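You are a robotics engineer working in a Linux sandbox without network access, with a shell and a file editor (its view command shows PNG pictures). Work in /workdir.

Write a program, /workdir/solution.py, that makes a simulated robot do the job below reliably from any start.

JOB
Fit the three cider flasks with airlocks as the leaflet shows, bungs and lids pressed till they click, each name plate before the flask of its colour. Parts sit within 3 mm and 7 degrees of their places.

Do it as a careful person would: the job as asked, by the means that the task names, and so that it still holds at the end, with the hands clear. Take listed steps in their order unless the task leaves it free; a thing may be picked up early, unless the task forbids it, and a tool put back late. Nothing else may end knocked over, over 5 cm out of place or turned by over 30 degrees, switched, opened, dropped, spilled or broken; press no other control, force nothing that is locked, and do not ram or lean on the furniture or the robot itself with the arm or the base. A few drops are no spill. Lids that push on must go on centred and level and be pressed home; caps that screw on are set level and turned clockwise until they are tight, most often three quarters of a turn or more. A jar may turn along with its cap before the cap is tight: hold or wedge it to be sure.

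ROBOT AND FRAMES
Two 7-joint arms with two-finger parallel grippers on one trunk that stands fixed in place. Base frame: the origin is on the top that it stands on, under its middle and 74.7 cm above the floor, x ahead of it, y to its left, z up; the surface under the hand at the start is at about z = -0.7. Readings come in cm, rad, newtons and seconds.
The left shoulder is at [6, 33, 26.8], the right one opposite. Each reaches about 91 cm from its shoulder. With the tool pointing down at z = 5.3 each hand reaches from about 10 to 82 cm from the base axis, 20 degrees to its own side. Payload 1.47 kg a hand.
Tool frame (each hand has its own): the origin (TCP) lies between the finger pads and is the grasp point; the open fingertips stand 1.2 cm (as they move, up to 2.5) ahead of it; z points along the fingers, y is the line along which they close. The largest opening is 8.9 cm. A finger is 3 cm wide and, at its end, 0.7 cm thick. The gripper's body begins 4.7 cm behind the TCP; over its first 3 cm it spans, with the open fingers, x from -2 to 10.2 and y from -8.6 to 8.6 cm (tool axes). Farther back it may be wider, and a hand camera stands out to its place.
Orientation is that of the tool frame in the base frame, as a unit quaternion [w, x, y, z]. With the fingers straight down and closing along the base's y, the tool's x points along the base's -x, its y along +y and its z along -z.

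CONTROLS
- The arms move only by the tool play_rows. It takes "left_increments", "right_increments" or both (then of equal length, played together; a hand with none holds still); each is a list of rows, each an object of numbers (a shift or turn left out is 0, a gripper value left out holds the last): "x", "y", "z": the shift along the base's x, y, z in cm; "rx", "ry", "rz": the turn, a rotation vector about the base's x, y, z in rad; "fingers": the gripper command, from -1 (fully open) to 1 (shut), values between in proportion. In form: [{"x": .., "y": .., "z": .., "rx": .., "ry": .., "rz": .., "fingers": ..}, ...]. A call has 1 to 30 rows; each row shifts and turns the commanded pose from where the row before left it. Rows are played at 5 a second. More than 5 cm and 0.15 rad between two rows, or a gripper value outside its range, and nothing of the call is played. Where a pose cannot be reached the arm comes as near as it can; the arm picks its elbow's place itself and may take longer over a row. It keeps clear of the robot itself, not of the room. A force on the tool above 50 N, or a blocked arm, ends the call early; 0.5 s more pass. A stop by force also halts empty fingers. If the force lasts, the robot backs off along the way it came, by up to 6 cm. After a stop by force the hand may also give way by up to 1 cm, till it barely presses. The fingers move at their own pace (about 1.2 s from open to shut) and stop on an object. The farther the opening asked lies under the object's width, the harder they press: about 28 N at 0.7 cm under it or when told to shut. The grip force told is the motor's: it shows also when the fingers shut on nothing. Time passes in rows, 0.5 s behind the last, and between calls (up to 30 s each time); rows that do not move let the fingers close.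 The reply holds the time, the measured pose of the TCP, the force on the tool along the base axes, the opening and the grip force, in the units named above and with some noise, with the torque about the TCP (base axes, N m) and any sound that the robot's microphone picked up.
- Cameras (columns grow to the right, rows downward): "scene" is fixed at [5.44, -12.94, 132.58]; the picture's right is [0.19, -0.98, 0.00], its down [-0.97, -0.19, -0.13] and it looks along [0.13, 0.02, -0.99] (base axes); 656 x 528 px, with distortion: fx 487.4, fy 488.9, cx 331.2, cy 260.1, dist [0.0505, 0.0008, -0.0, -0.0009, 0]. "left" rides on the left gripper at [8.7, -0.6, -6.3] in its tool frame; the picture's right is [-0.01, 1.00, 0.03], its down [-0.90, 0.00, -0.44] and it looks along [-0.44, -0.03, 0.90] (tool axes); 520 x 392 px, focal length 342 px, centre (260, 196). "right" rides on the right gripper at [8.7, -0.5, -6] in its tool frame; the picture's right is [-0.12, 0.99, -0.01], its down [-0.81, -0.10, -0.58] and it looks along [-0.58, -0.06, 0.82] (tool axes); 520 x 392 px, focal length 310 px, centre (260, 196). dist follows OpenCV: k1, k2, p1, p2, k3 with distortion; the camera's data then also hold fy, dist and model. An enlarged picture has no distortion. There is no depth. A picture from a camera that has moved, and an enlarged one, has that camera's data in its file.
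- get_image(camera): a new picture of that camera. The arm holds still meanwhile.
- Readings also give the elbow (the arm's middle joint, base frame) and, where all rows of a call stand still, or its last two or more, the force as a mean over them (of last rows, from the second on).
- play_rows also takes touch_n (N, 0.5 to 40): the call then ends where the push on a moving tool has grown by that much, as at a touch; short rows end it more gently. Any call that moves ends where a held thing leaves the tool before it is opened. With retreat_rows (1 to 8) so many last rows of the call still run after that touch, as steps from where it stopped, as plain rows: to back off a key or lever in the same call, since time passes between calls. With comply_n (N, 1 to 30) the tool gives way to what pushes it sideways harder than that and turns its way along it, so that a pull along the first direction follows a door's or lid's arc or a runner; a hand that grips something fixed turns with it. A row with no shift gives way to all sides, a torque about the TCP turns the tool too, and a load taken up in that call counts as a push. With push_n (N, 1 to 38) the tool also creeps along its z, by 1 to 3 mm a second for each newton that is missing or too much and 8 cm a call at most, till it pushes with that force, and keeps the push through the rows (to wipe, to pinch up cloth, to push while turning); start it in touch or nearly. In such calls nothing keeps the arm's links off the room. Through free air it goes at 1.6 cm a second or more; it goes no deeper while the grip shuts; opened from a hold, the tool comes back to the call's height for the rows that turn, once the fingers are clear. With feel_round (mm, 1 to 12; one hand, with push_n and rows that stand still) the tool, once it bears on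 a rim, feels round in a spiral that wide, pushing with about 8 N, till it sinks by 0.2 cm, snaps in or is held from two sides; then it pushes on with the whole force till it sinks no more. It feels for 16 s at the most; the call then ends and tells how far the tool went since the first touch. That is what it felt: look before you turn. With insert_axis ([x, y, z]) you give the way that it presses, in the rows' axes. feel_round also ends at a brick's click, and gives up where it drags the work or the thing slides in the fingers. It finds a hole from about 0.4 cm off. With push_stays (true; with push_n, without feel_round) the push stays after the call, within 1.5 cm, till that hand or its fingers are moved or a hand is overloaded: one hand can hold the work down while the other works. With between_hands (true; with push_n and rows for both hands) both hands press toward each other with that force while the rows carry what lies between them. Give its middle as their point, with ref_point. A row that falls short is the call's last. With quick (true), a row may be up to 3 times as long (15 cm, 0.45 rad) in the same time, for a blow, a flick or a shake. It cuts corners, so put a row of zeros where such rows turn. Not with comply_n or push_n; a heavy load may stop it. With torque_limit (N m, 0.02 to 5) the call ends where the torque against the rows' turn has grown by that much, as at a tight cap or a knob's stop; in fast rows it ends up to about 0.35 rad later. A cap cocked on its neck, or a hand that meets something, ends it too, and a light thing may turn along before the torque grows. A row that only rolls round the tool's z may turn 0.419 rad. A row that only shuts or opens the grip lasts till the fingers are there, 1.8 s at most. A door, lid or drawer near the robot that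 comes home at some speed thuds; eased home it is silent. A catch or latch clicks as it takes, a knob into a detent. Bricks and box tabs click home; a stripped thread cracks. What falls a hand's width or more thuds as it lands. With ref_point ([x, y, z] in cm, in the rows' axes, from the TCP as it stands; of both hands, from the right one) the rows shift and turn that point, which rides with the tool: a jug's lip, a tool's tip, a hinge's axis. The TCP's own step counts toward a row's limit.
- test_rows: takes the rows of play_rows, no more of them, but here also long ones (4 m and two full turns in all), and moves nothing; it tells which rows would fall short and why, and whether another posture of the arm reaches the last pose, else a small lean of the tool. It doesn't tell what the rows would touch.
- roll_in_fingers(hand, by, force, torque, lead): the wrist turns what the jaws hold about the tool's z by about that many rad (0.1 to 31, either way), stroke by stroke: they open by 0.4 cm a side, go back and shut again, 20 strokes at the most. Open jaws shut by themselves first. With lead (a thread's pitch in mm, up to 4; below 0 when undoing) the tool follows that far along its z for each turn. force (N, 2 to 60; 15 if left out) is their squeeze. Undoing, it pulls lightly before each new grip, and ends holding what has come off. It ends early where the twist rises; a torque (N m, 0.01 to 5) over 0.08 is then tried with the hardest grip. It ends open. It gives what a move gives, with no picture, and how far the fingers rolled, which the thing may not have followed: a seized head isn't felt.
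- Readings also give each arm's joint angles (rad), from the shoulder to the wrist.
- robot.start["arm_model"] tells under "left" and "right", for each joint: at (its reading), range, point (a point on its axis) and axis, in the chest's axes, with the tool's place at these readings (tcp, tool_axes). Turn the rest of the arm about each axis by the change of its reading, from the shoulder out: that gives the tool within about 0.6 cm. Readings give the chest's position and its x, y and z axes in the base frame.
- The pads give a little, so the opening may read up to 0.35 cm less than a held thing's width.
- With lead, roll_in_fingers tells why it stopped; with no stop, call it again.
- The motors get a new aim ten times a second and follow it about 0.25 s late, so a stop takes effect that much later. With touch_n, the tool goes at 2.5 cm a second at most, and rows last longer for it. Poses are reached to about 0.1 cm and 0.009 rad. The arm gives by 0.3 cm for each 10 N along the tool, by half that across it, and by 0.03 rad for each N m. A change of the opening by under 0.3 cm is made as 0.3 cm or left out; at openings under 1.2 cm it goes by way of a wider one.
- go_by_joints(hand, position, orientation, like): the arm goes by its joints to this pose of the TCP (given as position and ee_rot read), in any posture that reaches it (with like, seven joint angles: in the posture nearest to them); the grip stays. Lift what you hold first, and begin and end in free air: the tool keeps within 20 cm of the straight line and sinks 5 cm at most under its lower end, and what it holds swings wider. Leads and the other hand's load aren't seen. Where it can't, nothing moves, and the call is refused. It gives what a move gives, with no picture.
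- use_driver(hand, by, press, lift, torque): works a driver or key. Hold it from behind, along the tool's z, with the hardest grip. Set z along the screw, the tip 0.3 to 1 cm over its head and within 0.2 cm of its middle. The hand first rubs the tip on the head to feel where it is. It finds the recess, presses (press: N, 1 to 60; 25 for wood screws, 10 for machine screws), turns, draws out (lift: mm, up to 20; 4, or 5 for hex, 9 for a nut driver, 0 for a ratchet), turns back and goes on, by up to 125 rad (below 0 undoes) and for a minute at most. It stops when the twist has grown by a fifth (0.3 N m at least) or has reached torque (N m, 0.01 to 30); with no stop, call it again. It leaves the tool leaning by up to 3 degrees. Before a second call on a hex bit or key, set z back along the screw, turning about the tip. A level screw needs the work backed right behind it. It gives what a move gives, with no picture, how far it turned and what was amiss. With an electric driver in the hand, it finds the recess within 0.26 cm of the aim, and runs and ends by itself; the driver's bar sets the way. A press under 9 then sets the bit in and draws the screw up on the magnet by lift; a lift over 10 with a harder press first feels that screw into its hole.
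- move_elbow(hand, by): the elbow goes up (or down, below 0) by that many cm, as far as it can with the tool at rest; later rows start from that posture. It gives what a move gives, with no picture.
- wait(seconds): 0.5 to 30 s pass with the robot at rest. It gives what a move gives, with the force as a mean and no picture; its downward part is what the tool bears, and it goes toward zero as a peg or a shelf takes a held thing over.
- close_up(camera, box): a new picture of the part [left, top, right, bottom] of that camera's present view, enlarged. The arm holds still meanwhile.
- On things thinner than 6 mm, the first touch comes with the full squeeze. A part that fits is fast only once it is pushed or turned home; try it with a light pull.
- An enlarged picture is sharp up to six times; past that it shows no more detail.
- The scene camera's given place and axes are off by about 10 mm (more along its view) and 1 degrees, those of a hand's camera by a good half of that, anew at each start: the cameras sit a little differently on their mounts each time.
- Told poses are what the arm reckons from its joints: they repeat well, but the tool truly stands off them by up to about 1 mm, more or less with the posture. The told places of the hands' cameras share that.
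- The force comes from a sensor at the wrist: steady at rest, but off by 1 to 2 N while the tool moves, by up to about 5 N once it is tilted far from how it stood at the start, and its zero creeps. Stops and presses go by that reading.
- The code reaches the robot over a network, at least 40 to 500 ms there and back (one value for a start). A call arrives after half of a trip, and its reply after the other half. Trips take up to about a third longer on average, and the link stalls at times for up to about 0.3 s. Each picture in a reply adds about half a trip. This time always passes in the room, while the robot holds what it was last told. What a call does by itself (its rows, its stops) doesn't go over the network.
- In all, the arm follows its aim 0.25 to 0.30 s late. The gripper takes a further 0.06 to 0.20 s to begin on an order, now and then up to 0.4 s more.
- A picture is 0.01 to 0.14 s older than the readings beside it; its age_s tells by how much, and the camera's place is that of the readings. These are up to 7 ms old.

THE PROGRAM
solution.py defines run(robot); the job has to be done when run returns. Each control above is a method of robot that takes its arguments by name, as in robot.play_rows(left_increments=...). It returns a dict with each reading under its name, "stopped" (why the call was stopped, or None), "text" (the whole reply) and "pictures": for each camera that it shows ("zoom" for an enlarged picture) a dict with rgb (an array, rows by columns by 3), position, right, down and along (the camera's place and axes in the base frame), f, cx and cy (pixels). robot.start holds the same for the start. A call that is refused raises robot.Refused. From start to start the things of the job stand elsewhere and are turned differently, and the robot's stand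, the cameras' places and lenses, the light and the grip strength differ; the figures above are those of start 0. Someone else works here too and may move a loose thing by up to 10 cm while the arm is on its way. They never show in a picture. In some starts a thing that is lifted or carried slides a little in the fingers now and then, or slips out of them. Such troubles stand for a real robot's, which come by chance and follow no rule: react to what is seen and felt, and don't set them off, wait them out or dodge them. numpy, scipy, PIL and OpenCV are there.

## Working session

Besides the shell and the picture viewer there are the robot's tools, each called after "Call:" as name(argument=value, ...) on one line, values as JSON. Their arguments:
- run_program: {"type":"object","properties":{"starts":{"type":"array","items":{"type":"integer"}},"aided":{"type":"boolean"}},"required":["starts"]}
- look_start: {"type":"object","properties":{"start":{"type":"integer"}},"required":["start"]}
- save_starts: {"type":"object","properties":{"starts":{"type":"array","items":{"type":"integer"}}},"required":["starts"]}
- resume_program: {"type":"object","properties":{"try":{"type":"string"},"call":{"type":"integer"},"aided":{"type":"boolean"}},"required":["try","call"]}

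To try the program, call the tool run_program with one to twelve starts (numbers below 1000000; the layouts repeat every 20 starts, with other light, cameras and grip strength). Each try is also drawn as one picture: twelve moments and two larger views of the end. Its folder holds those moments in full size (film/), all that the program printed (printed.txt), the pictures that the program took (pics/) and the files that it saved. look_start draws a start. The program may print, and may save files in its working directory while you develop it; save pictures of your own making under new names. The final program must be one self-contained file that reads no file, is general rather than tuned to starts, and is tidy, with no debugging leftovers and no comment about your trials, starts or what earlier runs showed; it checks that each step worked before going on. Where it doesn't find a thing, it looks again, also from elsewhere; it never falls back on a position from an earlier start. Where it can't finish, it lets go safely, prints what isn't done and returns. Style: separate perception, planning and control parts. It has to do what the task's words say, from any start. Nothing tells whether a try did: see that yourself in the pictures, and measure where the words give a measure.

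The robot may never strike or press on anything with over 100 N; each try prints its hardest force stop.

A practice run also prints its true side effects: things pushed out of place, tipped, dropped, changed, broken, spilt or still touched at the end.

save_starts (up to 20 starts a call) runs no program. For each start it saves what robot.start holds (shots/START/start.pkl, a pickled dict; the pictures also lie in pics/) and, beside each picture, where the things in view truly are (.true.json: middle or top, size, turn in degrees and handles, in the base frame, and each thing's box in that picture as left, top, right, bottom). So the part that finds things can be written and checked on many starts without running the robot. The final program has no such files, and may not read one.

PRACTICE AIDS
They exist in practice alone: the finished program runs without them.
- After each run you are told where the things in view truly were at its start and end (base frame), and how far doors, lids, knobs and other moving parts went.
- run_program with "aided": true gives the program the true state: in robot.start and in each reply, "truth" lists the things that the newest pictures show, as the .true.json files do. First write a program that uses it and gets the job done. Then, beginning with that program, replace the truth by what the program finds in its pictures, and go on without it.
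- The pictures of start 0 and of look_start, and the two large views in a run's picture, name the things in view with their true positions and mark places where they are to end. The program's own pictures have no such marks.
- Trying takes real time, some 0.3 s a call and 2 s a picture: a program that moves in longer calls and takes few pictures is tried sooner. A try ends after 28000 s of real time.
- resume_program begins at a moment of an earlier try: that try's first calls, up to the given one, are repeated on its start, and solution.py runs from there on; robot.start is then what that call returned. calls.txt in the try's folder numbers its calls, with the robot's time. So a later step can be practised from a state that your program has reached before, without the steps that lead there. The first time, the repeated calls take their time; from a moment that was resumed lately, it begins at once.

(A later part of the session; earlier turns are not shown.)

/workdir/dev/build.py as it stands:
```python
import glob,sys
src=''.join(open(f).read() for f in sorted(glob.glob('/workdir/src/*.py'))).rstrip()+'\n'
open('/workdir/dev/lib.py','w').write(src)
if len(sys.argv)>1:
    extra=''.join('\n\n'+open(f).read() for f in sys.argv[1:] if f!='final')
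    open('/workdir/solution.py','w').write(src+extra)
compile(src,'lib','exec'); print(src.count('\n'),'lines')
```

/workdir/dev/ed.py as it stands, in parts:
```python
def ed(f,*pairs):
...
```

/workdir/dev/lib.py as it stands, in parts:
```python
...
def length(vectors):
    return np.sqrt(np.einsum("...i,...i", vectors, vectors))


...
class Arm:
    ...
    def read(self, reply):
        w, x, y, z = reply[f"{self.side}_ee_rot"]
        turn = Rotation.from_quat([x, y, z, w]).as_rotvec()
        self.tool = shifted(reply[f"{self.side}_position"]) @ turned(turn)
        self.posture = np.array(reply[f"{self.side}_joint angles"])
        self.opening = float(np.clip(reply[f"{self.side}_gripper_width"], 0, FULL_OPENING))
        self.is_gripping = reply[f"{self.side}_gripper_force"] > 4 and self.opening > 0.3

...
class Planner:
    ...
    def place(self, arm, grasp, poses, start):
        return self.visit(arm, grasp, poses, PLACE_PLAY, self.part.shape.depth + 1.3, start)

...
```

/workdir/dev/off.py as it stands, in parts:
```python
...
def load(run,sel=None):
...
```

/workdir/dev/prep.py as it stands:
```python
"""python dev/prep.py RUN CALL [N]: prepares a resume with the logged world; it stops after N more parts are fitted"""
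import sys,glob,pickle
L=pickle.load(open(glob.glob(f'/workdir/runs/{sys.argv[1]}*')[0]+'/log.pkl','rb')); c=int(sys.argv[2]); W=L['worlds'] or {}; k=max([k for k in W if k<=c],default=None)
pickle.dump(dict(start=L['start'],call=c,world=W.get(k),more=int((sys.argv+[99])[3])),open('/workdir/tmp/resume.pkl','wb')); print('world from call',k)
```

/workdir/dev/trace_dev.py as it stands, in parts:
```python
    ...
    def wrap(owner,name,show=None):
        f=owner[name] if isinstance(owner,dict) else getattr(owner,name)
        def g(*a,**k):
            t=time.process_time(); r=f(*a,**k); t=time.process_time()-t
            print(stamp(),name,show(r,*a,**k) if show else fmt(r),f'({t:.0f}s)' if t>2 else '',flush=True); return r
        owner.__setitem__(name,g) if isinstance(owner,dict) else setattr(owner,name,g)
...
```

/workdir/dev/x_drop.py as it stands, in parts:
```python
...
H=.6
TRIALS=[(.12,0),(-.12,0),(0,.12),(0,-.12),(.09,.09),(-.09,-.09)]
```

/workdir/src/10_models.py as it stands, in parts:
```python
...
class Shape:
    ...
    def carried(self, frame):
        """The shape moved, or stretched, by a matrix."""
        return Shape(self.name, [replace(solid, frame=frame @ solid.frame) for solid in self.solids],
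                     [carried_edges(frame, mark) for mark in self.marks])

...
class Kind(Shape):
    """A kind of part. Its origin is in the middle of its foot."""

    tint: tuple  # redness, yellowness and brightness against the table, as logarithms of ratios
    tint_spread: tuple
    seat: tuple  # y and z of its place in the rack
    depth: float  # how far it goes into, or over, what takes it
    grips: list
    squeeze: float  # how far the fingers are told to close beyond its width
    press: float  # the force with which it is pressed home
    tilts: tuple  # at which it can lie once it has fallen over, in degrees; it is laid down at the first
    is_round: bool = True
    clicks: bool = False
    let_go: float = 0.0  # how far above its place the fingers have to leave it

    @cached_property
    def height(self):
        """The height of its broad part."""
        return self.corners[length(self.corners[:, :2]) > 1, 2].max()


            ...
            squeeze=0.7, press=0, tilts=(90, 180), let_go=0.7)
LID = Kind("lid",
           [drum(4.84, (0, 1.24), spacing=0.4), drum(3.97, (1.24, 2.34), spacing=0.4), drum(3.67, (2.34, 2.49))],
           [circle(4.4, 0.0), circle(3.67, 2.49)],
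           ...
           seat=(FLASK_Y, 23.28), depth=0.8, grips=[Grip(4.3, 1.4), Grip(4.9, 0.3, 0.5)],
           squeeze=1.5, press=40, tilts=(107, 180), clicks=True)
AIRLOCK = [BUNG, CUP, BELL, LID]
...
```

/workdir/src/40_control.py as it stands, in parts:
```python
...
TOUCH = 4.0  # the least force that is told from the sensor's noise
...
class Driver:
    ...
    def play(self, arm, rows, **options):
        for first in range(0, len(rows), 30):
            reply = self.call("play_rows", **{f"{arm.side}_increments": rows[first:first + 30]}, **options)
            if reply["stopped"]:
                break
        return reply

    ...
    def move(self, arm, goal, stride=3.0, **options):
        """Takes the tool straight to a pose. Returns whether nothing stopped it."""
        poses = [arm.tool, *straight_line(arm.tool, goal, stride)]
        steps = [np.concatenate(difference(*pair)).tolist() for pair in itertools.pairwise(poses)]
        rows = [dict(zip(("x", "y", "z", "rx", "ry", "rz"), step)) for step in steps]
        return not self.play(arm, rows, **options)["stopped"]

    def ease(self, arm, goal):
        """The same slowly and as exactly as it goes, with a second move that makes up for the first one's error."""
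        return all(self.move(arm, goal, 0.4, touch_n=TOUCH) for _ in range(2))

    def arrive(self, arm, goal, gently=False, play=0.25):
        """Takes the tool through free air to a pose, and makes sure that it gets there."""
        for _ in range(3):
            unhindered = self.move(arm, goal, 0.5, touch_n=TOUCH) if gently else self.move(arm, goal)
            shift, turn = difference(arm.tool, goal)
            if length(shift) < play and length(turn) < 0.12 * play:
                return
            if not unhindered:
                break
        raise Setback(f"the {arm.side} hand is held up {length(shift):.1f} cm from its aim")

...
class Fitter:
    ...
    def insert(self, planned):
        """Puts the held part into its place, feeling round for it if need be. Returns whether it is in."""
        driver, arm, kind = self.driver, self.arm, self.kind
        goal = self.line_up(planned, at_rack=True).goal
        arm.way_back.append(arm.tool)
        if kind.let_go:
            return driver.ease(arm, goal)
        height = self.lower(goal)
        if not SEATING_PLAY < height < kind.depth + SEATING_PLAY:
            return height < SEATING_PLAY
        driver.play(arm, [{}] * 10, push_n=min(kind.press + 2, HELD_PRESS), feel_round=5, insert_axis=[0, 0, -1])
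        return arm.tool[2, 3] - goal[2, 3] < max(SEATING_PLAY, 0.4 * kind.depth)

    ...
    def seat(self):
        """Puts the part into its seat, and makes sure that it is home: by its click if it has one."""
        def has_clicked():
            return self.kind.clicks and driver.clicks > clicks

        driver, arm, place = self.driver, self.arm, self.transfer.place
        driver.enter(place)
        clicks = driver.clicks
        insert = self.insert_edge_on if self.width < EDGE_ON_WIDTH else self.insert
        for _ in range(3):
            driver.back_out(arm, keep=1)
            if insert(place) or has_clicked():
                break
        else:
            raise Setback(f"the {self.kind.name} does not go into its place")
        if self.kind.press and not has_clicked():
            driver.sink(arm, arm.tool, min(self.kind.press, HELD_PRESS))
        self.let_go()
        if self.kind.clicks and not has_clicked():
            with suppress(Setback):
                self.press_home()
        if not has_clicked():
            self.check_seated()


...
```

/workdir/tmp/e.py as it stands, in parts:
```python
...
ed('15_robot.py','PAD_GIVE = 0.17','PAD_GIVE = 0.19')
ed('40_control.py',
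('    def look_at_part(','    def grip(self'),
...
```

```bash
cd /workdir; python - <<'E'
import re
s=open('dev/x_drop.py').read()
s=s.replace("H=.6","H=.9").replace("TRIALS=[(.12,0),(-.12,0),(0,.12),(0,-.12),(.09,.09),(-.09,-.09)]","TRIALS=[(0,0),(.06,0),(-.06,0),(0,.06),(0,-.06),(0,0),(.12,0),(-.12,0),(0,.12),(0,-.12)]")
open('dev/x_drop.py','w').write(s)
E
python dev/build.py dev/x_drop.py; python dev/prep.py 028_start113 473; cat runs/037_start113/printed.txt | tail -12
```

```text
2438 lines
world from call 459
(-0.12, 0) 3 [+0.01 +0.00 +0.01] bell[0 0]/0 lid[-0.1 0 26.1]/0 cup[0 0]/0 -> bell[-0.1 0]/0 lid[0 0 25.5]/0 cup[0 0]/0 -> bell[-0.1 0]/0 lid[0 0 25.5]/0 cup[0 0]/0 4.64
(0, 0.12) 5 [-0.01 -0.01 +0.04] bell[-0.1 0.1]/1 lid[0.1 0.1 25.5]/0 cup[0 0.1]/1 -> bell[-0.2 0]/0 lid[0 0.1 25.5]/0 cup[0 0]/0 -> bell[-0.2 0]/0 lid[0.1 0 25.5]/0 cup[0 0]/0 4.48
(0, -0.12) 6 [-0.00 -0.03 +0.08] bell[0 0.1]/0 lid[0 -0.1 26.1]/0 cup[0 0]/0 -> bell[0 0.1]/0 lid[0 0 25.5]/0 cup[0 0]/0 -> bell[0 0.1]/0 lid[0 0.1 25.5]/0 cup[0 0]/0 4.48
(0.09, 0.09) 9 [+0.01 +0.01 -0.01] bell[0.3 0.2]/10 lid[0.2 0.2 26.1]/0 cup[0.1 0]/0 -> bell[0.1 0]/17 lid[0 0 25.6]/3 cup[0 0]/0 -> bell[0.1 0.1]/15 lid[0 0 25.6]/3 cup[0 0]/0 4.55
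(-0.09, -0.09) 0 [+0.01 +0.00 +0.02] bell[0.1 0.1]/0 lid[0 0 26.1]/3 cup[0 0]/0 -> bell[0.1 0.1]/0 lid[0.1 0 25.5]/0 cup[0 0]/0 -> bell[0.1 0.1]/0 lid[0.1 0 25.5]/0 cup[0 0]/0 4.48
11 [+0.03 +0.02 +0.03] bell[0.1 0]/0 lid[0.1 0.1 26.1]/0 cup[0 0]/0 -> bell[0.1 0]/0 lid[0 0 25.5]/0 cup[0 0]/0
bell[0.1 0]/0 lid[0 0 25.5]/0 cup[0 0]/0
bell[0.1 0]/0 lid[0 0 25.5]/0 cup[0 0]/0 [+35.41 +10.42 +29.32]
  # heard 570 snap
bell[0.1 0]/0 lid[0.1 0 25.4]/0 cup[0.1 0]/0 [+35.47 +10.31 +29.18]
bell[0.1 0]/0 lid[0.1 0 25.4]/0 cup[0.1 0]/0
  # calls 571 pics 10 sim 843 robot wall 170 own 1
```

Call:
resume_program(try="028_start113", call=473, aided=true)

```text
start 113: the program ran to its end; ended at 898 s after 165 calls; force stops 0; side effects: none; picture: runs/038_start113/film.png
truly, at the start (base frame, cm): airlock cup middle [36.1, 51.3, 3.8], turned 108.0 degrees; airlock bell middle [28.9, -30.7, 1.6], turned -175.0 degrees; red name plate middle [33.9, -17.9, 2.7], turned 96.0 degrees; airlock cup middle [51.7, 58.1, 3.8], turned 65.0 degrees; airlock bell middle [17.7, 68.7, 1.6], turned 80.0 degrees; yellow name plate middle [34.7, -26.1, 2.7], turned -84.0 degrees; airlock cup middle [47.7, 68.8, 3.8], turned -50.0 degrees; airlock bell middle [49.2, 26.3, 1.6], turned -25.0 degrees; green name plate middle [33.1, -9.8, 2.7], turned -84.0 degrees; rubber bung middle [49.8, 8.4, 1.3], turned -134.0 degrees; airlock lid middle [40.2, 59.0, 1.0], turned -90.0 degrees; rubber bung middle [47.6, -9.1, 1.3], turned -79.0 degrees; airlock lid middle [46.9, -23.3, 1.0], turned 109.0 degrees; rubber bung middle [41.0, 66.8, 1.3], turned 124.0 degrees; airlock lid middle [58.4, 42.6, 1.0], turned 172.0 degrees; airlock rest middle [27.8, 57.8, 1.2], turned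 -93.0 degrees
truly, at the end (base frame, cm): airlock cup middle [35.0, 10.2, 21.3], turned 37.0 degrees; airlock bell middle [34.9, 10.1, 23.8], turned -146.0 degrees; red name plate middle [22.8, 35.6, 2.6], turned 95.0 degrees; airlock cup middle [33.1, 36.3, 21.3], turned 39.0 degrees; airlock bell middle [33.9, 23.3, 23.8], turned -12.0 degrees; yellow name plate middle [23.8, 22.5, 2.6], turned -86.0 degrees; airlock cup middle [34.0, 23.3, 21.3], turned -104.0 degrees; green name plate middle [24.7, 9.5, 2.6], turned -86.0 degrees; rubber bung middle [33.1, 36.4, 18.3], turned -100.0 degrees; airlock lid middle [33.2, 54.8, 1.0], turned -47.0 degrees; rubber bung middle [35.0, 10.2, 18.3], turned -78.0 degrees; airlock lid middle [35.0, 10.2, 25.4], turned 136.0 degrees; rubber bung middle [34.1, 23.3, 18.3], turned 49.0 degrees; airlock lid middle [33.1, 36.3, 25.4], turned 155.0 degrees; slotted block middle [33.9, -17.9, 0.5], turned -84.0 degrees
(0, 0) 6 [+0.02 -0.01 +0.05] bell[0 0.1]/0 lid[0 0 26.4]/0 cup[0 0]/0 -> bell[0.1 0.1]/0 lid[0 0 25.5]/0 cup[0 0]/0 -> bell[0.1 0.1]/0 lid[0 0 25.5]/0 cup[0 0]/0 4.61
(0.06, 0) 0 [-0.00 -0.01 -0.05] bell[0.1 0.1]/0 lid[0.1 -0.1 26.3]/0 cup[0 0]/0 -> bell[0.2 0.1]/0 lid[0 0 25.5]/0 cup[0 0]/0 -> bell[0.2 0.1]/0 lid[0 0 25.5]/0 cup[0 0]/0 4.61
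(-0.06, 0) 4 [+0.02 -0.00 -0.09] bell[0 0]/0 lid[0 0 26.3]/0 cup[0 0]/0 -> bell[0 0]/0 lid[0 0 25.5]/0 cup[0 0]/0 -> bell[0 0]/0 lid[0 0 25.5]/0 cup[0 0]/0 4.52
(0, 0.06) 6 [-0.03 +0.00 -0.00] bell[0 0]/0 lid[0 0 26.4]/0 cup[0 0]/0 -> bell[0 0.1]/0 lid[0 0 25.5]/0 cup[0 0]/0 -> bell[0 0.1]/0 lid[0 0 25.5]/0 cup[0 0]/0 4.48
(0, -0.06) 12 [+0.01 +0.02 -0.07] bell[0 0.1]/0 lid[0 -0.1 26.3]/0 cup[0 0]/0 -> bell[0 0.1]/0 lid[0 0 25.5]/0 cup[0 0]/0 -> bell[0 0.1]/0 lid[0 0 25.5]/0 cup[0 0]/0 4.45
(0, 0) 5 [+0.00 -0.02 +0.03] bell[0 0.1]/0 lid[0 0 26.4]/0 cup[0 0]/0 -> bell[0 0.1]/0 lid[0 -0.1 25.5]/0 cup[0 0]/0 -> bell[0 0.1]/0 lid[0 0 25.5]/0 cup[0 0]/0 4.03
(0.12, 0) 13 [-0.04 +0.05 +0.03] bell[0 0.1]/0 lid[0.1 0 26.4]/0 cup[0 0]/0 -> bell[0 0.1]/0 lid[0 0 25.5]/0 cup[0 0]/0 -> bell[0 0.1]/0 lid[0 0 25.5]/0 cup[0 0]/0 4.09
(-0.12, 0) 0 [+0.01 -0.01 -0.00] bell[0 0.1]/0 lid[-0.1 0 26.4]/0 cup[0 0]/0 -> bell[-0.1 0.1]/0 lid[0 0 25.5]/0 cup[0 0]/0 -> bell[-0.1 0.1]/0 lid[0 0 25.5]/0 cup[0 0]/0 4.03
(0, 0.12) 9 [+0.03 -0.01 +0.00] bell[-0.1 0.1]/0 lid[0.1 0.1 26.4]/0 cup[0 0]/0 -> bell[0 0.2]/0 lid[0 0 25.5]/0 cup[0 0]/0 -> bell[-0.1 0.2]/0 lid[0 0 25.5]/0 cup[0 0]/0 4.03
(0, -0.12) 13 [-0.00 +0.11 -0.03] bell[0 0]/0 lid[0 -0.2 26.4]/0 cup[0 0]/0 -> bell[0 -0.1]/0 lid[0 0 25.5]/0 cup[0 0]/0 -> bell[0 -0.1]/0 lid[0 0 25.5]/0 cup[0 0]/0 4.09
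7 [+0.02 +0.02 +0.04] bell[-0.1 -0.1]/0 lid[0 0 26.4]/0 cup[0 0]/0 -> bell[-0.1 -0.1]/0 lid[0 0 25.5]/0 cup[0 0]/0
bell[-0.1 -0.1]/0 lid[0 0 25.5]/0 cup[0 0]/0
bell[-0.1 -0.1]/0 lid[0 -0.1 25.5]/0 cup[0 0]/0 [+35.52 +10.49 +29.30]
  # heard 637 snap
bell[-0.1 -0.1]/0 lid[0 0 25.4]/0 cup[0 0]/0 [+35.54 +10.45 +29.19]
bell[-0.1 -0.1]/0 lid[0 0 25.4]/0 cup[0 0]/0
  # calls 638 pics 14 sim 898 robot wall 226 own 1
```

```bash
cd /workdir; cp -r src tmp/src_ctx12; cd dev; python - <<'E'
from ed import ed
ed('40_control.py',
'''        """The same slowly and as exactly as it goes, with a second move that makes up for the first one's error."""
        return all(self.move(arm, goal, 0.4, touch_n=TOUCH) for _ in range(2))
''',
'''        """The same slowly, and no farther than to a touch."""
        return self.move(arm, goal, 0.4, touch_n=TOUCH)

    def centre(self, arm, goal):
        """Nudges the tool about a pose until the held part stands right on its place.

        The joints take their aims in steps, so that each move ends a little off, and each in another way.
        """
        for count in range(20):
            error = carried(goal, arm.load.middle) - carried(arm.tool, arm.load.middle)
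            if length(error[:2]) < 0.025 + 0.003 * count and abs(error[2]) < 0.1:
                break
            nudge = 0.5 * error + 0.04 * (-1) ** (count // 2) * Z
            self.play(arm, [dict(zip("xyz", nudge.tolist()))])
''',
'''        if kind.let_go:
            return driver.ease(arm, goal)
''',
'''        if kind.let_go:
            if is_clear := driver.ease(arm, goal):
                driver.centre(arm, goal)
            return is_clear
''',
'''        if self.kind.press and not has_clicked():
''',
'''        if not (self.kind.let_go or has_clicked()):
''')
ed('10_models.py',
'''    let_go: float = 0.0  # how far above its place the fingers have to leave it
''',
'''    let_go: float = 0.0  # how far above its place the fingers leave it
''',
'''LID = Kind("lid",
''',
'''# A lid is let go before it meets the cup's rim: a held one jolts the cup, and the bell in it then slides aside.
LID = Kind("lid",
''',
'''tilts=(107, 180), clicks=True)''','''tilts=(107, 180), clicks=True, let_go=0.85)''')
E
cd ..; python dev/build.py dev/x_dev.py; cat dev/plan_test.py; cat dev/par.sh; cat dev/dry.py; cat dev/trace_dev.py; cat dev/lidpress.py dev/bells.py
```

```text
2453 lines
from off import *
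for n in map(int,sys.argv[1:]):
    w,A,V=full_world(n); arms=list(A.values()); out=[]; t0=time.time()
    for kinds in (PLATES,[BUNG]*3,[CUP]*3,[BELL]*3,[LID]*3):
        for i in (1,0,2):
            k=kinds[i]; s=w.seat(k,i); o=''
            for _ in range(3):
                T=next_transfer(w,arms,s) if w.parts(k) else None
                o+='--' if not T else f"{'B'*(T.part.shape is not k)}{T.pick.arm.side[0]}{tilt(T.grasp)}{'' if k.is_round else 'ef'[int(T.grasp.width<2)]}"
                if not T: break
                T.pick.arm.posture=T.place.entry_posture; b=arms[T.pick.arm is arms[0]]; b.posture=b.parking
                if T.seat: w.loose.remove(T.part); w.fitted[k,i]=s; break
                T.part.pose=T.place.goal@inverse(T.grasp.pose); o+='>'
            out.append(o)
        out.append('|')
    print(n,' '.join(out),'%.0fs'%(time.time()-t0),flush=True)
#!/bin/bash
# dev/par.sh script : runs the script on layouts 0-9 and 10-19 in parallel
export OMP_NUM_THREADS=1 OPENBLAS_NUM_THREADS=1
timeout 560 python "$@" 0 1 2 3 4 5 6 7 8 9 > /workdir/tmp/p1.txt 2>&1 &
timeout 560 python "$@" 10 11 12 13 14 15 16 17 18 19 > /workdir/tmp/p2.txt 2>&1; wait; cat /workdir/tmp/p1.txt /workdir/tmp/p2.txt
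"""logic test without pictures or physics"""
from mock import *
from rec import Rec, watchdog
import trace_dev
n=int(sys.argv[1]); watchdog(400)
W,A,V=full_world(n); G=lib.__dict__; m=Mock(surveys()[n]); robot=Rec(m)
G['find_rack']=lambda *a:W.rack; G['calibrate']=lambda r,*a,**k:r; G['match_plates']=lambda *a:PLATES
def ts(w,v):
    if not w.loose and not w.fitted: w.loose+=W.loose
    return {}
G['take_stock']=ts; G['follow_up']=lambda *a:None; G['has_stayed']=lambda *a:True; G['find_held']=G['find_standing']=lambda p,*v:p; G['rack_offset']=lambda *a:np.eye(4); G['find_seated']=lambda s,*a:s
def sink(d,a,g,f): d.move(a,g); d.clicks+=f>35; return 0.0
Driver.sink=sink; sf=Driver.set_fingers
def fingers(d,a,o):
    grip=sys._getframe(2).f_code.co_name=='grip' and len(a.way_back)>1
    m.state[a.side+'_gripper_force']=20*grip; sf(d,a,o+(sys._getframe(2).f_locals['self'].kind.squeeze if grip else 0))
Driver.set_fingers=fingers
trace_dev.install(G,robot); t=time.time(); lib.run(robot); print(len(robot.calls),time.time()-t)
"""prints what the program does; G = the program's globals"""
import numpy as np, time, functools, pickle
def install(G,robot):
    np.set_printoptions(suppress=True,precision=2,linewidth=200)
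    Thing,Visit,diff=G['Thing'],G['Visit'],G['difference']
    def fmt(x):
        if isinstance(x,Thing): return f'{x.shape.name}@{x.middle}/{np.degrees(np.arccos(np.clip(x.pose[2,2],-1,1))):.0f}'
        if isinstance(x,G['Arm']): return x.side[0]
        if isinstance(x,Visit): return f'goal{x.goal[:3,3]}'
        if isinstance(x,G['Transfer']): return f"{x.pick.arm.side} {fmt(x.part)} w{x.grasp.width:.1f} tilt {np.degrees(np.arccos(-x.pick.goal[2,2].clip(-1,1))):.0f}->{np.degrees(np.arccos(-x.place.goal[2,2].clip(-1,1))):.0f} seat {bool(x.seat)} q{x.pick.goal_posture} q{x.place.goal_posture}"
        if isinstance(x,G['Shape']): return x.name
        if isinstance(x,np.ndarray): return str(x[:3,3] if x.shape==(4,4) else x)
        if isinstance(x,float): return f'{x:.2f}'
        if isinstance(x,dict): return '{'+', '.join(f'{fmt(k)}:{fmt(v)}' for k,v in x.items())+'}'
        if isinstance(x,(list,tuple)): return '['+' '.join(filter(None,map(fmt,x)))+']'
        return str(x) if isinstance(x,(bool,int,str,np.bool_,type(None))) else ''
    def stamp(): return f'{len(robot.calls):4d} {robot.last["t"]:4.0f}'
    def wrap(owner,name,show=None):
        f=owner[name] if isinstance(owner,dict) else getattr(owner,name)
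        def g(*a,**k):
            t=time.process_time(); r=f(*a,**k); t=time.process_time()-t
            print(stamp(),name,show(r,*a,**k) if show else fmt(r),f'({t:.0f}s)' if t>2 else '',flush=True); return r
        owner.__setitem__(name,g) if isinstance(owner,dict) else setattr(owner,name,g)
    def truth(th):
        T=robot.log[-1].get('truth') or []
        T=[t for t in T if t['name'].endswith(th.shape.name)]
        if not T: return ''
        t=min(T,key=lambda t:np.linalg.norm(t['centre']-th.middle)); return f" err{th.middle-t['centre']}/{t['tilt']}"
    def dump(w,arms):
        s=lambda t:(t.shape.name,t.pose,t.scale)
        robot.worlds[len(robot.calls)]=dict(rack=s(w.rack),loose=[s(t) for t in w.loose],fitted=[(k.name,i) for k,i in w.fitted],mount={a.side:a.mount_error for a in arms})
    robot.worlds={}
    wrap(G,'find_rack'); wrap(G,'match_plates'); wrap(G,'calibrate',lambda r,l,V,s,**k:f'{r.pose[:3,3]} {r.scale:.3f} {G["support"](r,V,s):.2f}')
    wrap(G,'take_stock',lambda r,w,V:f'views {len(V)} missing {[(s.name,w.missing(s)) for s in G["KINDS"]+G["FURNITURE"] if w.missing(s)]} doubt {fmt(r)}')
    wrap(G,'next_transfer',lambda r,w,arms,seat:(dump(w,arms),f'======== {fmt(r)}')[1])
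    wrap(G,'follow_up',lambda r,w,v,p:f'{fmt(p)}{truth(p)} share {G["share_shown"](p,[v],w.screens()):.2f} like {G["likeness"](p,[v],w):.2f} losses {fmt(w.losses)}')
    wrap(G,'find_held',lambda r,p,v:f'moved {(r.middle-p.middle)@v.tool[:3,:3]} {np.degrees(np.linalg.norm(diff(p.pose,r.pose)[1])):.1f}deg{truth(r)}')
    wrap(G,'find_standing',lambda r,p,v,w:f'moved {(r.middle-p.middle)@p.pose[:3,:3]}{truth(r)}')
    wrap(G,'rack_offset',lambda r,v,w,s:f'{G["carried"](r,s.middle)-s.middle}')
    wrap(G,'find_seated',lambda r,s,v,w:f'{r and r.middle-s.middle}{r and fmt(r).split("]")[1]}{r and truth(r)}')
    wrap(G['Scout'],'look_at',lambda r,s,t,*a:f'{t} {[(v.arm.side,v.eye) for v in r]}')
    wrap(G['Driver'],'sink',lambda r,d,a,g,f:f'{f} -> {r:.2f} side {(a.tool-g)[:2,3]} clicks {d.clicks}')
    wrap(G['Driver'],'set_fingers',lambda r,d,a,o:f'{o:.2f} -> {a.opening:.2f} {robot.last[a.side+"_gripper_force"]}')
    for n in ('insert','insert_edge_on','press_home'): wrap(G['Fitter'],n,lambda r,f,*a:f'{fmt(r)} clicks {f.driver.clicks}')
    wrap(G,'has_stayed',lambda r,p,v,w:f'{r}')
    if robot.resumed and robot.resumed['world']:
        D=robot.resumed['world']; SH={s.name:s for s in [G['RACK']]+G['FURNITURE']+G['KINDS']}; mk=lambda t:Thing(SH[t[0]],t[1],t[2])
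        def survey(s):
            w=s.world; w.rack=mk(D['rack']); w.loose=[mk(t) for t in D['loose']]
            w.fixtures=[Thing(G['ARM_FOOT'],G['shifted'](a.shoulder*(1,1,0))) for a in s.arms]+[Thing(G['MAST_FOOT'],np.eye(4)),Thing(G['WALL'],w.rack.pose)]
            for n,i in D['fitted']: w.fitted[SH[n],i]=w.seat(SH[n],i)
            for a in s.arms: a.mount_error=D['mount'][a.side]; a.parking=G['parking'](w,a)
            return G['PLATES']
        G['Scout'].survey=survey; fill=G['Job'].fill
        G['Job'].fill=lambda j,*a:fill(j,*a) if len(j.world.fitted)<len(D['fitted'])+robot.resumed['more'] else None
"""true shift of the bell call by call while a lid is put on"""
from off import *
for run in sys.argv[1:]:
  for d in sorted(glob.glob(f'/workdir/runs/{run}*')):
    R=Run(d.split('/')[-1]); C=R.L['calls']
    for i,(n,k,r) in enumerate(C):
        if isinstance(r,dict) and 'snap' in str(r.get('heard')):
            h='left' if 'left_increments' in k else 'right'; p=np.array(r[h+'_position'])
            def tr(j): return {t['name'].split()[-1]:t for t in C[j][2].get('truth') or [] if length((t['centre']-p)[:2])<2.5 and t['centre'][2]>12}
            j0=max(j for j in range(i) if C[j][0]=='get_image')+1; T=tr(j0)
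            if not {'bell','cup','lid'}<=set(T): continue
            f=lambda a,b:'%+.1f,%+.1f'%tuple(np.subtract(a['centre'],b['centre'])[:2])
            print(d[-12:],j0+1,'w%.2f'%(C[j0][2][h+'_gripper_width']/R.world(i).rack.scale),'lid',f(T['lid'],T['cup']),'t',T['lid']['tilt'],'yaw%3d'%((T['lid']['yaw']-T['cup']['yaw'])%360),'bell',f(T['bell'],T['cup']),'|',' '.join(f"{C[j][1].get('touch_n',C[j][1].get('push_n',''))}:{f(tr(j)['bell'],tr(j-1)['bell'])}/{(tr(j)['bell']['yaw']-tr(j-1)['bell']['yaw']):.0f}/{(tr(j)['cup']['yaw']-tr(j-1)['cup']['yaw']):.0f}" for j in range(j0+1,i+2)).replace('+0.0,+0.0','0'),'| end',f(tr(i+1)['bell'],tr(i+1)['cup']))
"""history of the true offset of each seated bell from its cup"""
from off import *
for run in sys.argv[1:]:
  for d in sorted(glob.glob(f'/workdir/runs/{run}*')):
    R=Run(d.split('/')[-1]); H={}
    for c,l in R.logs.items():
        T=l['truth'] or []
        for t in T:
            if t['name']=='airlock bell' and 18<t['centre'][2]<26.5:
                cups=[u for u in T if u['name']=='airlock cup' and length(np.subtract(u['centre'],t['centre']))<3.2]
                if cups:
                    e=np.subtract(t['centre'],cups[0]['centre']).round(1); h=H.setdefault(tuple(np.round(np.array(cups[0]['centre'][:2])/4)),[]); s=f'{e[0]:.1f},{e[1]:.1f}/{t["tilt"]}'
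                    if not h or h[-1][1]!=s: h.append((c,s))
    print(d[-12:])
    for k,h in H.items(): print('   ',' '.join(f'{c}:{s}' for c,s in h))
```

```bash
cd /workdir/dev; python - <<'E'
from ed import ed
ed('40_control.py',
('        for count in range(20):\n            error = carried(goal, arm.load.middle)','    def arrive('),
'''        nudges = np.zeros((20, 3))
        for count in range(len(nudges)):
            error = carried(goal, arm.load.middle) - carried(arm.tool, arm.load.middle)
            is_there = length(error[:2]) < 0.025 + 0.003 * count and abs(error[2]) < 0.1
            is_held_up = length(nudges.sum(axis=0)) > 0.35
            if is_there or is_held_up:
                break
            nudges[count] = 0.5 * error + 0.04 * (-1) ** (count // 2) * Z
            self.play(arm, [dict(zip("xyz", nudges[count].tolist()))])

''')
ed('dev/trace_dev.py' if False else '/workdir/dev/trace_dev.py',
"    for n in ('insert',","    wrap(G['Driver'],'centre',lambda r,d,a,g:f'{G[\"carried\"](a.tool,a.load.middle)-G[\"carried\"](g,a.load.middle)}')\n    for n in ('insert',")
E
cd ..; python dev/build.py dev/x_dev.py; cd tmp; timeout 400 python ../dev/dry.py 0 | tail -22; cd ../dev; ./par.sh plan_test.py
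```

```text
2456 lines
 391    0 rack_offset [0. 0. 0.] 
 393    0 centre [-0. -0.  0.] 
 393    0 insert True clicks 4 
 394    0 set_fingers 5.29 -> 5.29 0 
 396    0 set_fingers 1.50 -> 1.50 0 
 398    0 sink 40 -> 0.00 side [-0.02 -0.01] clicks 5 
 398    0 press_home None clicks 5 
 402    0 next_transfer ======== right lid@[ 63.3  -53.7    0.65]/0 w4.6 tilt 0->0 seat True q[-0.35  0.71  0.    1.62 -0.    0.82  1.59] q[-0.06 -0.4  -0.    2.26 -0.    1.28  1.59] 
 403    0 set_fingers 5.89 -> 5.89 0 
 406    0 follow_up lid@[ 63.3  -53.7    0.65]/0 share 0.00 like 0.00 losses [] 
 408    0 has_stayed True 
 411    0 set_fingers 3.09 -> 4.59 20 
 418    0 find_held moved [0. 0. 0.] 0.0deg 
 418    0 rack_offset [0. 0. 0.] 
 420    0 centre [-0.  0.  0.] 
 420    0 insert True clicks 5 
 421    0 set_fingers 5.29 -> 5.29 0 
 423    0 set_fingers 1.50 -> 1.50 0 
 425    0 sink 40 -> 0.00 side [-0.02  0.  ] clicks 6 
 425    0 press_home None clicks 6 
All three flasks are fitted.
430 13.27081298828125
0 r0e r0e r0e | l0 l0 r0 | l-30 r0 r0 | r0 r0 r0 | r-15 r0 r0 | 11s
1 l23e l15e r0e | l-15 l15 r-15 | l-45 l-45 l0 | l0 l0 l-15 | l0 l0 l0 | 10s
2 r38f r-45f r-45f | r15 r0 r15 | r15 l-75 r15 | r-15 r0 r-15 | l-15 r0 r-15 | 20s
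3 r-38f r-45f r-45f | r-15 r0 r0 | l-45 r0 r0 | r15 r0 r0 | l-15 l0 r0 | 16s
4 r-38f r0e r-38f | r0 r0 r0 | r0 l0 r0 | r0 r0 r0 | r0 r15 r0 | 11s
5 -- r-38f r-60f | r-30 l0 r30 | r15 l0 r15 | r15 r15 r15 | r15 l0 r15 | 23s
6 r0e r0e r0e | r0 r0 r0 | l0 l0 l-30 | r0 r0 r0 | r0 r0 r0 | 11s
7 r0e r0e r0e | r0 r0 r0 | l-60 r0 r0 | r0 r-15 r0 | l0 r0 r0 | 12s
8 r0e r0e r8e | l0 r0 r0 | l0 l0 r-15 | r-15 r0 r0 | r-15 l0 l0 | 10s
9 r0e r0e r0e | r0 r0 r0 | l-30 l0 r0 | r0 l0 r0 | r0 r0 r0 | 11s
10 r0e r-38f r8e | l0 l0 l15 | l-45 r0 r0 | l-15 r0 r-15 | r0 l0 l-15 | 21s
11 r0e l-38f r0e | l0 l15 l-30 | l0 l0 l0 | l-45 r-15 r-15 | r0 r0 l15 | 16s
12 r-38f r0e r-45f | l0 l0 r0 | r0 l0 r0 | r0 r0 r0 | r0 r0 r0 | 12s
13 r0e l-38f l0e | l0 l0 l0 | l0 l0 l0 | l0 l0 l0 | l0 l0 l0 | 10s
14 r0e r0e r0e | l-15 r0 r0 | r-15 r0 r0 | r0 r0 r0 | r0 l0 r0 | 9s
15 r-45f r-38f r-45f | l-15 l0 r0 | r0 r0 r0 | r0 r0 r0 | r-15 r-15 r0 | 16s
16 -- r-45f r-38f | r-30 r15 r15 | r15 l0 r15 | r15 l0 r15 | r15 l-15 r15 | 28s
17 r-38f r0e r-45f | l0 l0 r0 | r0 l0 l15 | l0 r0 r0 | l0 r0 r15 | 12s
18 r0e r0e r0e | r0 r0 r0 | l0 l0 r0 | r0 r0 r0 | r-15 l0 r0 | 9s
19 r-38f r-38f r-45f | l15 l0 r0 | l-15 l-15 r15 | r-15 r0 r15 | r-15 r0 r0 | 19s
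```

Call:
run_program(starts=[120,122,128], aided=true)

```text
start 120: the program ran to its end; ended at 797 s after 504 calls; force stops 0; side effects: none; picture: runs/039_start120/film.png
truly, at the start (base frame, cm): airlock cup middle [12.2, 18.9, 3.5], turned -90.0 degrees; airlock bell middle [51.9, -3.9, 1.3], turned 164.0 degrees; red name plate middle [46.0, -51.7, 2.4], turned 125.0 degrees; airlock bell middle [20.0, 3.9, 1.3], turned 67.0 degrees; yellow name plate middle [50.8, -58.5, 2.4], turned 124.0 degrees; airlock cup middle [40.7, 14.2, 3.5], turned -90.0 degrees; airlock bell middle [47.5, -73.9, 1.3], turned -81.0 degrees; green name plate middle [55.7, -65.3, 2.4], turned 125.0 degrees; rubber bung middle [44.6, 23.0, 0.9], turned 4.0 degrees; airlock lid middle [61.2, -28.2, 0.6], turned 39.0 degrees; rubber bung middle [50.4, 15.3, 0.9], turned -137.0 degrees; airlock lid middle [39.5, 5.9, 0.6], turned 137.0 degrees; rubber bung middle [65.4, -35.4, 0.9], turned 60.0 degrees; airlock lid middle [63.3, -53.6, 0.6], turned -141.0 degrees; airlock rest middle [28.9, 11.3, 0.8], turned -80.0 degrees
truly, at the end (base frame, cm): airlock cup middle [37.4, -9.1, 21.3], turned -141.0 degrees; red name plate middle [27.1, -11.0, 2.3], turned 100.0 degrees; airlock cup middle [39.8, -22.3, 21.3], turned 41.0 degrees; airlock bell middle [39.6, -22.3, 23.8], turned 15.0 degrees; yellow name plate middle [29.5, -24.1, 2.3], turned -80.0 degrees; airlock cup middle [42.2, -35.4, 21.3], turned -155.0 degrees; green name plate middle [31.9, -37.3, 2.3], turned -80.0 degrees; rubber bung middle [39.8, -22.3, 18.3], turned -45.0 degrees; airlock lid middle [37.4, -9.1, 25.5], turned 70.0 degrees; rubber bung middle [37.4, -9.1, 18.3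], turned -180.0 degrees; airlock lid middle [39.8, -22.3, 25.5], turned 103.0 degrees; rubber bung middle [42.1, -35.4, 18.3], turned 55.0 degrees; airlock lid middle [42.2, -35.4, 25.5], turned -125.0 degrees
ingers 5.90 -> 5.88 0.0 
 407  662 follow_up lid@[39.41  5.9   0.7 ]/0 err[-0.09 -0.    0.1 ]/0 share 1.00 like 0.41 losses [[20.14 29.07  1.37]] 
 409  666 has_stayed True 
 412  671 set_fingers 3.10 -> 4.72 27.7 
 419  679 find_held moved [-0.03 -0.01  0.07] 0.2deg err[-0.02  0.13 -0.01]/0 
 419  679 rack_offset [0.05 0.12 0.  ] 
 426  686 centre [-0.01 -0.03 -0.01] 
 426  686 insert True clicks 3 
 427  688 set_fingers 5.42 -> 5.44 0.1 
 429  690 set_fingers 1.50 -> 1.51 0.2 
  # heard 431 snap
 431  695 sink 40 -> -0.04 side [ 0.04 -0.02] clicks 4 
 431  695 press_home None clicks 4 
 435  699 next_transfer ======== right lid@[ 61.14 -28.25   0.7 ]/0 w4.6 tilt 0->0 seat True q[ 0.09  0.55 -0.    1.89  0.    0.7   1.66] q[ 0.65 -0.29  0.    2.16  0.    1.27  1.78] 
 436  701 set_fingers 5.90 -> 5.88 0.1 
 439  707 follow_up lid@[ 61.2  -28.12   0.7 ]/0 err[0.   0.08 0.1 ]/0 share 1.00 like 0.45 losses [[20.14 29.07  1.37]] 
 441  711 has_stayed True 
 444  715 set_fingers 3.10 -> 4.41 27.9 
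 451  724 find_held moved [-0.04 -0.01  0.11] 0.2deg err[-0.02  0.11 -0.02]/0 
 451  724 rack_offset [-0.05  0.1   0.  ] 
 453  725 find_held moved [-0. -0. -0.] 0.0deg err[-0.02  0.09 -0.03]/1 
 453  725 rack_offset [-0.03  0.08  0.  ] 
 456  729 centre [-0.02 -0.02  0.09] 
 456  729 insert True clicks 4 
 457  730 set_fingers 5.30 -> 5.27 0.0 
 459  733 set_fingers 1.50 -> 1.47 0.0 
  # heard 461 snap
 461  737 sink 40 -> -0.06 side [0.05 0.09] clicks 5 
 461  737 press_home None clicks 5 
 465  741 next_transfer ======== right lid@[ 63.34 -53.75   0.7 ]/0 w4.6 tilt 0->0 seat True q[-0.35  0.71 -0.    1.61  0.    0.82  1.75] q[-0.07 -0.4   0.    2.26  0.    1.28  1.85] 
 466  743 set_fingers 5.90 -> 5.92 0.1 
 469  749 follow_up lid@[ 63.34 -53.61   0.7 ]/0 err[ 0.04 -0.01  0.1 ]/0 share 1.00 like 0.54 losses [[20.14 29.07  1.37]] 
 471  753 has_stayed True 
 474  757 set_fingers 3.10 -> 4.37 27.3 
 481  768 find_held moved [-0.03 -0.    0.09] 0.2deg err[-0.02  0.05 -0.03]/0 
 481  768 rack_offset [0.01 0.03 0.  ] 
 494  781 centre [ 0.02 -0.05 -0.06] 
 494  781 insert True clicks 5 
 495  782 set_fingers 5.30 -> 5.27 0.0 
 497  785 set_fingers 1.50 -> 1.47 0.1 
  # heard 499 snap
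 499  790 sink 40 -> -0.11 side [0.16 0.04] clicks 6 
 499  790 press_home None clicks 6 
  # joints off 504 right [-1.4  -0.1   0.    1.    0.    1.91  0.  ] [-1.26 -0.1  -0.12  1.   -0.01  1.91  0.01] None
All three flasks are fitted.
  # calls 504 pics 75 sim 797 robot wall 933 own 77

start 122: the program ran to its end; ended at 886 s after 550 calls; force stops 0; side effects: none; picture: runs/039_start122/film.png
truly, at the start (base frame, cm): airlock cup middle [34.3, 22.4, 3.4], turned -179.0 degrees; airlock bell middle [21.8, -58.5, 1.3], turned 177.0 degrees; red name plate middle [37.6, -53.7, 2.4], turned 69.0 degrees; airlock cup middle [33.4, 4.7, 1.5], turned 88.0 degrees; airlock bell middle [12.3, 16.4, 1.3], turned 148.0 degrees; yellow name plate middle [34.8, -60.8, 2.4], turned -111.0 degrees; airlock cup middle [19.7, -6.1, 1.5], turned 109.0 degrees; airlock bell middle [13.2, -1.7, 1.3], turned 71.0 degrees; green name plate middle [32.1, -68.0, 2.4], turned -111.0 degrees; rubber bung middle [43.3, -8.6, 1.0], turned 88.0 degrees; airlock lid middle [46.1, -31.3, 0.7], turned 120.0 degrees; rubber bung middle [9.8, -73.8, 1.0], turned -36.0 degrees; airlock lid middle [28.9, -76.4, 0.7], turned 178.0 degrees; rubber bung middle [0.7, 10.0, 1.0], turned 127.0 degrees; airlock lid middle [44.9, -77.3, 0.7], turned -91.0 degrees; leaflet middle [57.8, 10.0, 13.2], turned -82.0 degrees
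truly, at the end (base frame, cm): airlock cup middle [27.3, -28.8, 19.7], turned 155.0 degrees; red name plate middle [16.9, -17.1, 2.3], turned 93.0 degrees; airlock cup middle [26.5, -16.5, 19.7], turned -40.0 degrees; airlock bell middle [27.3, -28.8, 22.1], turned 137.0 degrees; yellow name plate middle [17.6, -29.4, 2.3], turned 94.0 degrees; airlock cup middle [28.1, -41.0, 19.7], turned 3.0 degrees; green name plate middle [18.4, -41.6, 2.3], turned 93.0 degrees; rubber bung middle [26.5, -16.5, 16.9], turned 150.0 degrees; airlock lid middle [27.3, -28.8, 23.6], turned 65.0 degrees; rubber bung middle [28.1, -41.1, 16.9], turned 26.0 degrees; airlock lid middle [26.5, -16.5, 23.6], turned -89.0 degrees; rubber bung middle [27.3, -28.8, 16.9], turned 71.0 degrees; airlock lid middle [28.1, -41.0, 23.6], turned 151.0 degrees
.23] 0.1deg err[-0.1   0.08 -0.2 ]/0 
 461  763 rack_offset [-0.05  0.02  0.  ] 
 472  773 centre [ 0.01  0.03 -0.01] 
 472  773 insert True clicks 3 
 473  774 set_fingers 4.93 -> 4.92 0.1 
 475  777 set_fingers 1.50 -> 1.52 0.0 
  # heard 477 snap
 477  782 sink 40 -> 0.01 side [-0.05 -0.06] clicks 4 
 477  782 press_home None clicks 4 
 481  786 next_transfer ======== right lid@[ 28.81 -76.22   0.77]/0 w4.2 tilt 0->0 seat True q[-1.09  0.38  0.    2.17 -0.    0.59 -0.04] q[ 0.68 -0.76 -0.    2.56 -0.    1.35  0.09] 
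 482  788 set_fingers 5.53 -> 5.56 0.1 
  # joints off 484 left [-0.28  0.09  0.12  1.02  0.01  1.73 -0.35] [-0.11  0.08 -0.08  1.03  0.04  1.74 -0.36] None
 488  799 follow_up lid@[ 28.87 -76.45   0.77]/0 err[-0.03 -0.05  0.07]/0 share 1.00 like 0.45 losses [[43.29 -8.6   1.54] [27.19  2.42  1.54] [12.37 16.45  1.54] [ 21.87 -58.51   1.54]] 
 490  803 has_stayed True 
 493  808 set_fingers 2.73 -> 4.36 28.4 
 501  817 find_held moved [-0.08  0.06  0.23] 0.2deg err[-0.03 -0.13 -0.2 ]/0 
 501  817 rack_offset [ 0.03  0.05 -0.  ] 
 508  824 centre [-0.01 -0.03 -0.01] 
 508  824 insert True clicks 4 
 509  826 set_fingers 5.02 -> 5.04 0.1 
 511  828 set_fingers 1.50 -> 1.52 0.1 
  # heard 513 snap
 513  832 sink 40 -> 0.02 side [-0.02  0.12] clicks 5 
 513  832 press_home None clicks 5 
 517  836 next_transfer ======== right lid@[ 44.85 -77.3    0.77]/0 w4.2 tilt 15->15 seat True q[-0.89  0.53  0.04  2.01 -0.    0.34 -0.08] q[-0.55 -0.68  0.26  2.46 -0.    1.55  2.45] 
 518  839 set_fingers 5.53 -> 5.56 0.0 
  # joints off 520 right [-0.91  0.09  0.05  1.65  0.02  1.14 -0.08] [-0.72  0.09 -0.15  1.65  0.04  1.14 -0.09] None
 522  846 follow_up lid@[ 44.83 -77.26   0.77]/0 err[-0.07  0.04  0.07]/0 share 1.00 like 0.39 losses [[43.29 -8.6   1.54] [27.19  2.42  1.54] [12.37 16.45  1.54] [ 21.87 -58.51   1.54]] 
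 524  851 has_stayed True 
 527  855 set_fingers 2.73 -> 4.12 28.2 
 534  865 find_held moved [-0.12  0.05  0.69] 0.3deg err[ 0.02  0.07 -0.28]/3 
 534  865 rack_offset [ 0.02 -0.02 -0.  ] 
 536  866 find_held moved [ 0. -0.  0.] 0.4deg err[ 0.07  0.1  -0.22]/2 
 536  866 rack_offset [ 0.06 -0.02 -0.  ] 
 540  870 centre [-0.    0.03  0.07] 
 540  870 insert True clicks 5 
 541  872 set_fingers 4.93 -> 4.92 0.1 
 543  874 set_fingers 1.50 -> 1.52 0.1 
  # heard 545 snap
 545  878 sink 40 -> 0.13 side [ 0.19 -0.12] clicks 6 
 545  878 press_home None clicks 6 
All three flasks are fitted.
  # calls 550 pics 84 sim 886 robot wall 1050 own 93

start 128: the program ran to its end; ended at 952 s after 489 calls; force stops 0; side effects: none; picture: runs/039_start128/film.png
truly, at the start (base frame, cm): airlock cup middle [43.0, 35.0, 3.6], turned 62.0 degrees; airlock bell middle [52.1, -3.1, 1.6], turned 22.0 degrees; red name plate middle [41.8, -40.9, 2.6], turned 101.0 degrees; airlock cup middle [11.7, 20.3, 3.6], turned 70.0 degrees; airlock bell middle [23.6, 34.7, 1.6], turned 9.0 degrees; yellow name plate middle [40.4, -33.5, 2.6], turned -79.0 degrees; airlock cup middle [47.9, 25.8, 3.6], turned 85.0 degrees; airlock bell middle [13.7, 11.4, 1.6], turned -69.0 degrees; green name plate middle [38.9, -26.2, 2.6], turned 103.0 degrees; rubber bung middle [54.0, -34.9, 1.3], turned 5.0 degrees; airlock lid middle [46.9, -19.6, 1.0], turned -117.0 degrees; rubber bung middle [26.2, 51.3, 1.3], turned -19.0 degrees; airlock lid middle [51.3, 9.7, 1.0], turned -158.0 degrees; rubber bung middle [42.7, -48.1, 1.3], turned -37.0 degrees; airlock lid middle [40.3, 23.3, 1.0], turned -71.0 degrees; airlock rest middle [33.3, 37.2, 1.2], turned -90.0 degrees
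truly, at the end (base frame, cm): airlock cup middle [35.0, 0.1, 19.6], turned 14.0 degrees; airlock bell middle [34.2, -11.9, 21.9], turned 34.0 degrees; red name plate middle [26.4, 12.6, 2.5], turned -94.0 degrees; airlock cup middle [34.2, -12.0, 19.6], turned 21.0 degrees; yellow name plate middle [25.6, 0.6, 2.5], turned 87.0 degrees; airlock cup middle [35.8, 12.1, 19.6], turned 71.0 degrees; green name plate middle [24.9, -11.3, 2.5], turned -93.0 degrees; rubber bung middle [35.8, 12.0, 16.9], turned 57.0 degrees; airlock lid middle [34.2, -12.0, 23.4], turned -124.0 degrees; rubber bung middle [35.0, 0.1, 16.9], turned -120.0 degrees; airlock lid middle [35.8, 12.1, 23.4], turned -169.0 degrees; rubber bung middle [34.2, -11.9, 16.9], turned 14.0 degrees; airlock lid middle [35.0, 0.1, 23.4], turned -133.0 degrees
786 set_fingers 5.46 -> 5.48 0.0 
 395  792 follow_up lid@[40.42 23.19  1.04]/0 err[ 0.12 -0.11  0.04]/0 share 1.00 like 0.53 losses [[23.62 34.35  1.84]] 
 397  797 has_stayed True 
 400  802 set_fingers 2.66 -> 4.03 28.0 
 407  812 find_held moved [ 0.04  0.09 -0.29] 0.3deg err[ 0.11 -0.01  0.28]/1 
 407  812 rack_offset [ 0.05 -0.12 -0.  ] 
 415  823 centre [-0.01 -0.04 -0.02] 
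 415  823 insert True clicks 3 
 416  825 set_fingers 4.86 -> 4.92 0.1 
 418  828 set_fingers 1.50 -> 1.52 0.0 
  # heard 420 snap
 420  833 sink 40 -> -0.23 side [0.09 0.05] clicks 4 
 420  833 press_home None clicks 4 
 424  838 next_transfer ======== left lid@[51.63  9.26  1.04]/0 w4.2 tilt 0->0 seat True q[ 0.48  0.44  0.    2.06  0.    0.64 -0.04] q[ 0.61 -0.38 -0.    2.3   0.    1.22  0.02] 
 425  840 set_fingers 5.46 -> 5.45 0.1 
  # joints off 426 right [-0.14  0.05 -0.14  1.19  0.01  1.86 -0.08] [-0.02  0.05 -0.28  1.18  0.02  1.87 -0.08] None
  # joints off 428 left [-0.41  0.01 -0.04  1.26 -0.01  1.74 -0.02] [-0.78  0.01  0.35  1.26 -0.02  1.74 -0.01] None
 431  853 follow_up lid@[51.23  9.72  1.04]/0 err[-0.07  0.02  0.04]/0 share 1.00 like 0.45 losses [[23.62 34.35  1.84]] 
 433  858 has_stayed True 
 436  863 set_fingers 2.66 -> 3.96 27.5 
 443  873 find_held moved [ 0.24  0.06 -0.28] 0.1deg err[-0.07  0.02  0.28]/0 
 443  873 rack_offset [-0.08 -0.02  0.  ] 
 448  880 centre [-0.    0.02 -0.01] 
 448  880 insert True clicks 4 
 449  881 set_fingers 4.86 -> 4.88 0.1 
 451  884 set_fingers 1.50 -> 1.49 0.1 
  # heard 453 snap
 453  889 sink 40 -> -0.12 side [ 0.06 -0.12] clicks 5 
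 453  889 press_home None clicks 5 
 457  894 next_transfer ======== left lid@[ 46.66 -19.53   1.04]/0 w4.2 tilt 0->0 seat True q[0.91 0.89 0.   1.27 0.   0.97 0.13] q[1.01 0.19 0.   1.7  0.   1.26 0.16] 
 458  896 set_fingers 5.46 -> 5.45 0.2 
 461  903 follow_up lid@[ 46.89 -19.55   1.04]/0 err[-0.01  0.05  0.04]/0 share 1.00 like 0.47 losses [[23.62 34.35  1.84]] 
 463  908 has_stayed True 
 466  913 set_fingers 2.66 -> 4.12 27.7 
 473  922 find_held moved [ 0.11  0.06 -0.31] 0.1deg err[ 0.   -0.    0.31]/0 
 473  922 rack_offset [-0.11  0.08  0.  ] 
 478  929 centre [ 0.02  0.   -0.  ] 
 478  929 insert True clicks 5 
 479  931 set_fingers 4.86 -> 4.85 0.0 
 481  935 set_fingers 1.50 -> 1.52 0.1 
  # heard 483 snap
 483  940 sink 40 -> -0.10 side [ 0.06 -0.07] clicks 6 
 483  940 press_home None clicks 6 
All three flasks are fitted.
  # calls 489 pics 71 sim 951 robot wall 1088 own 77
```

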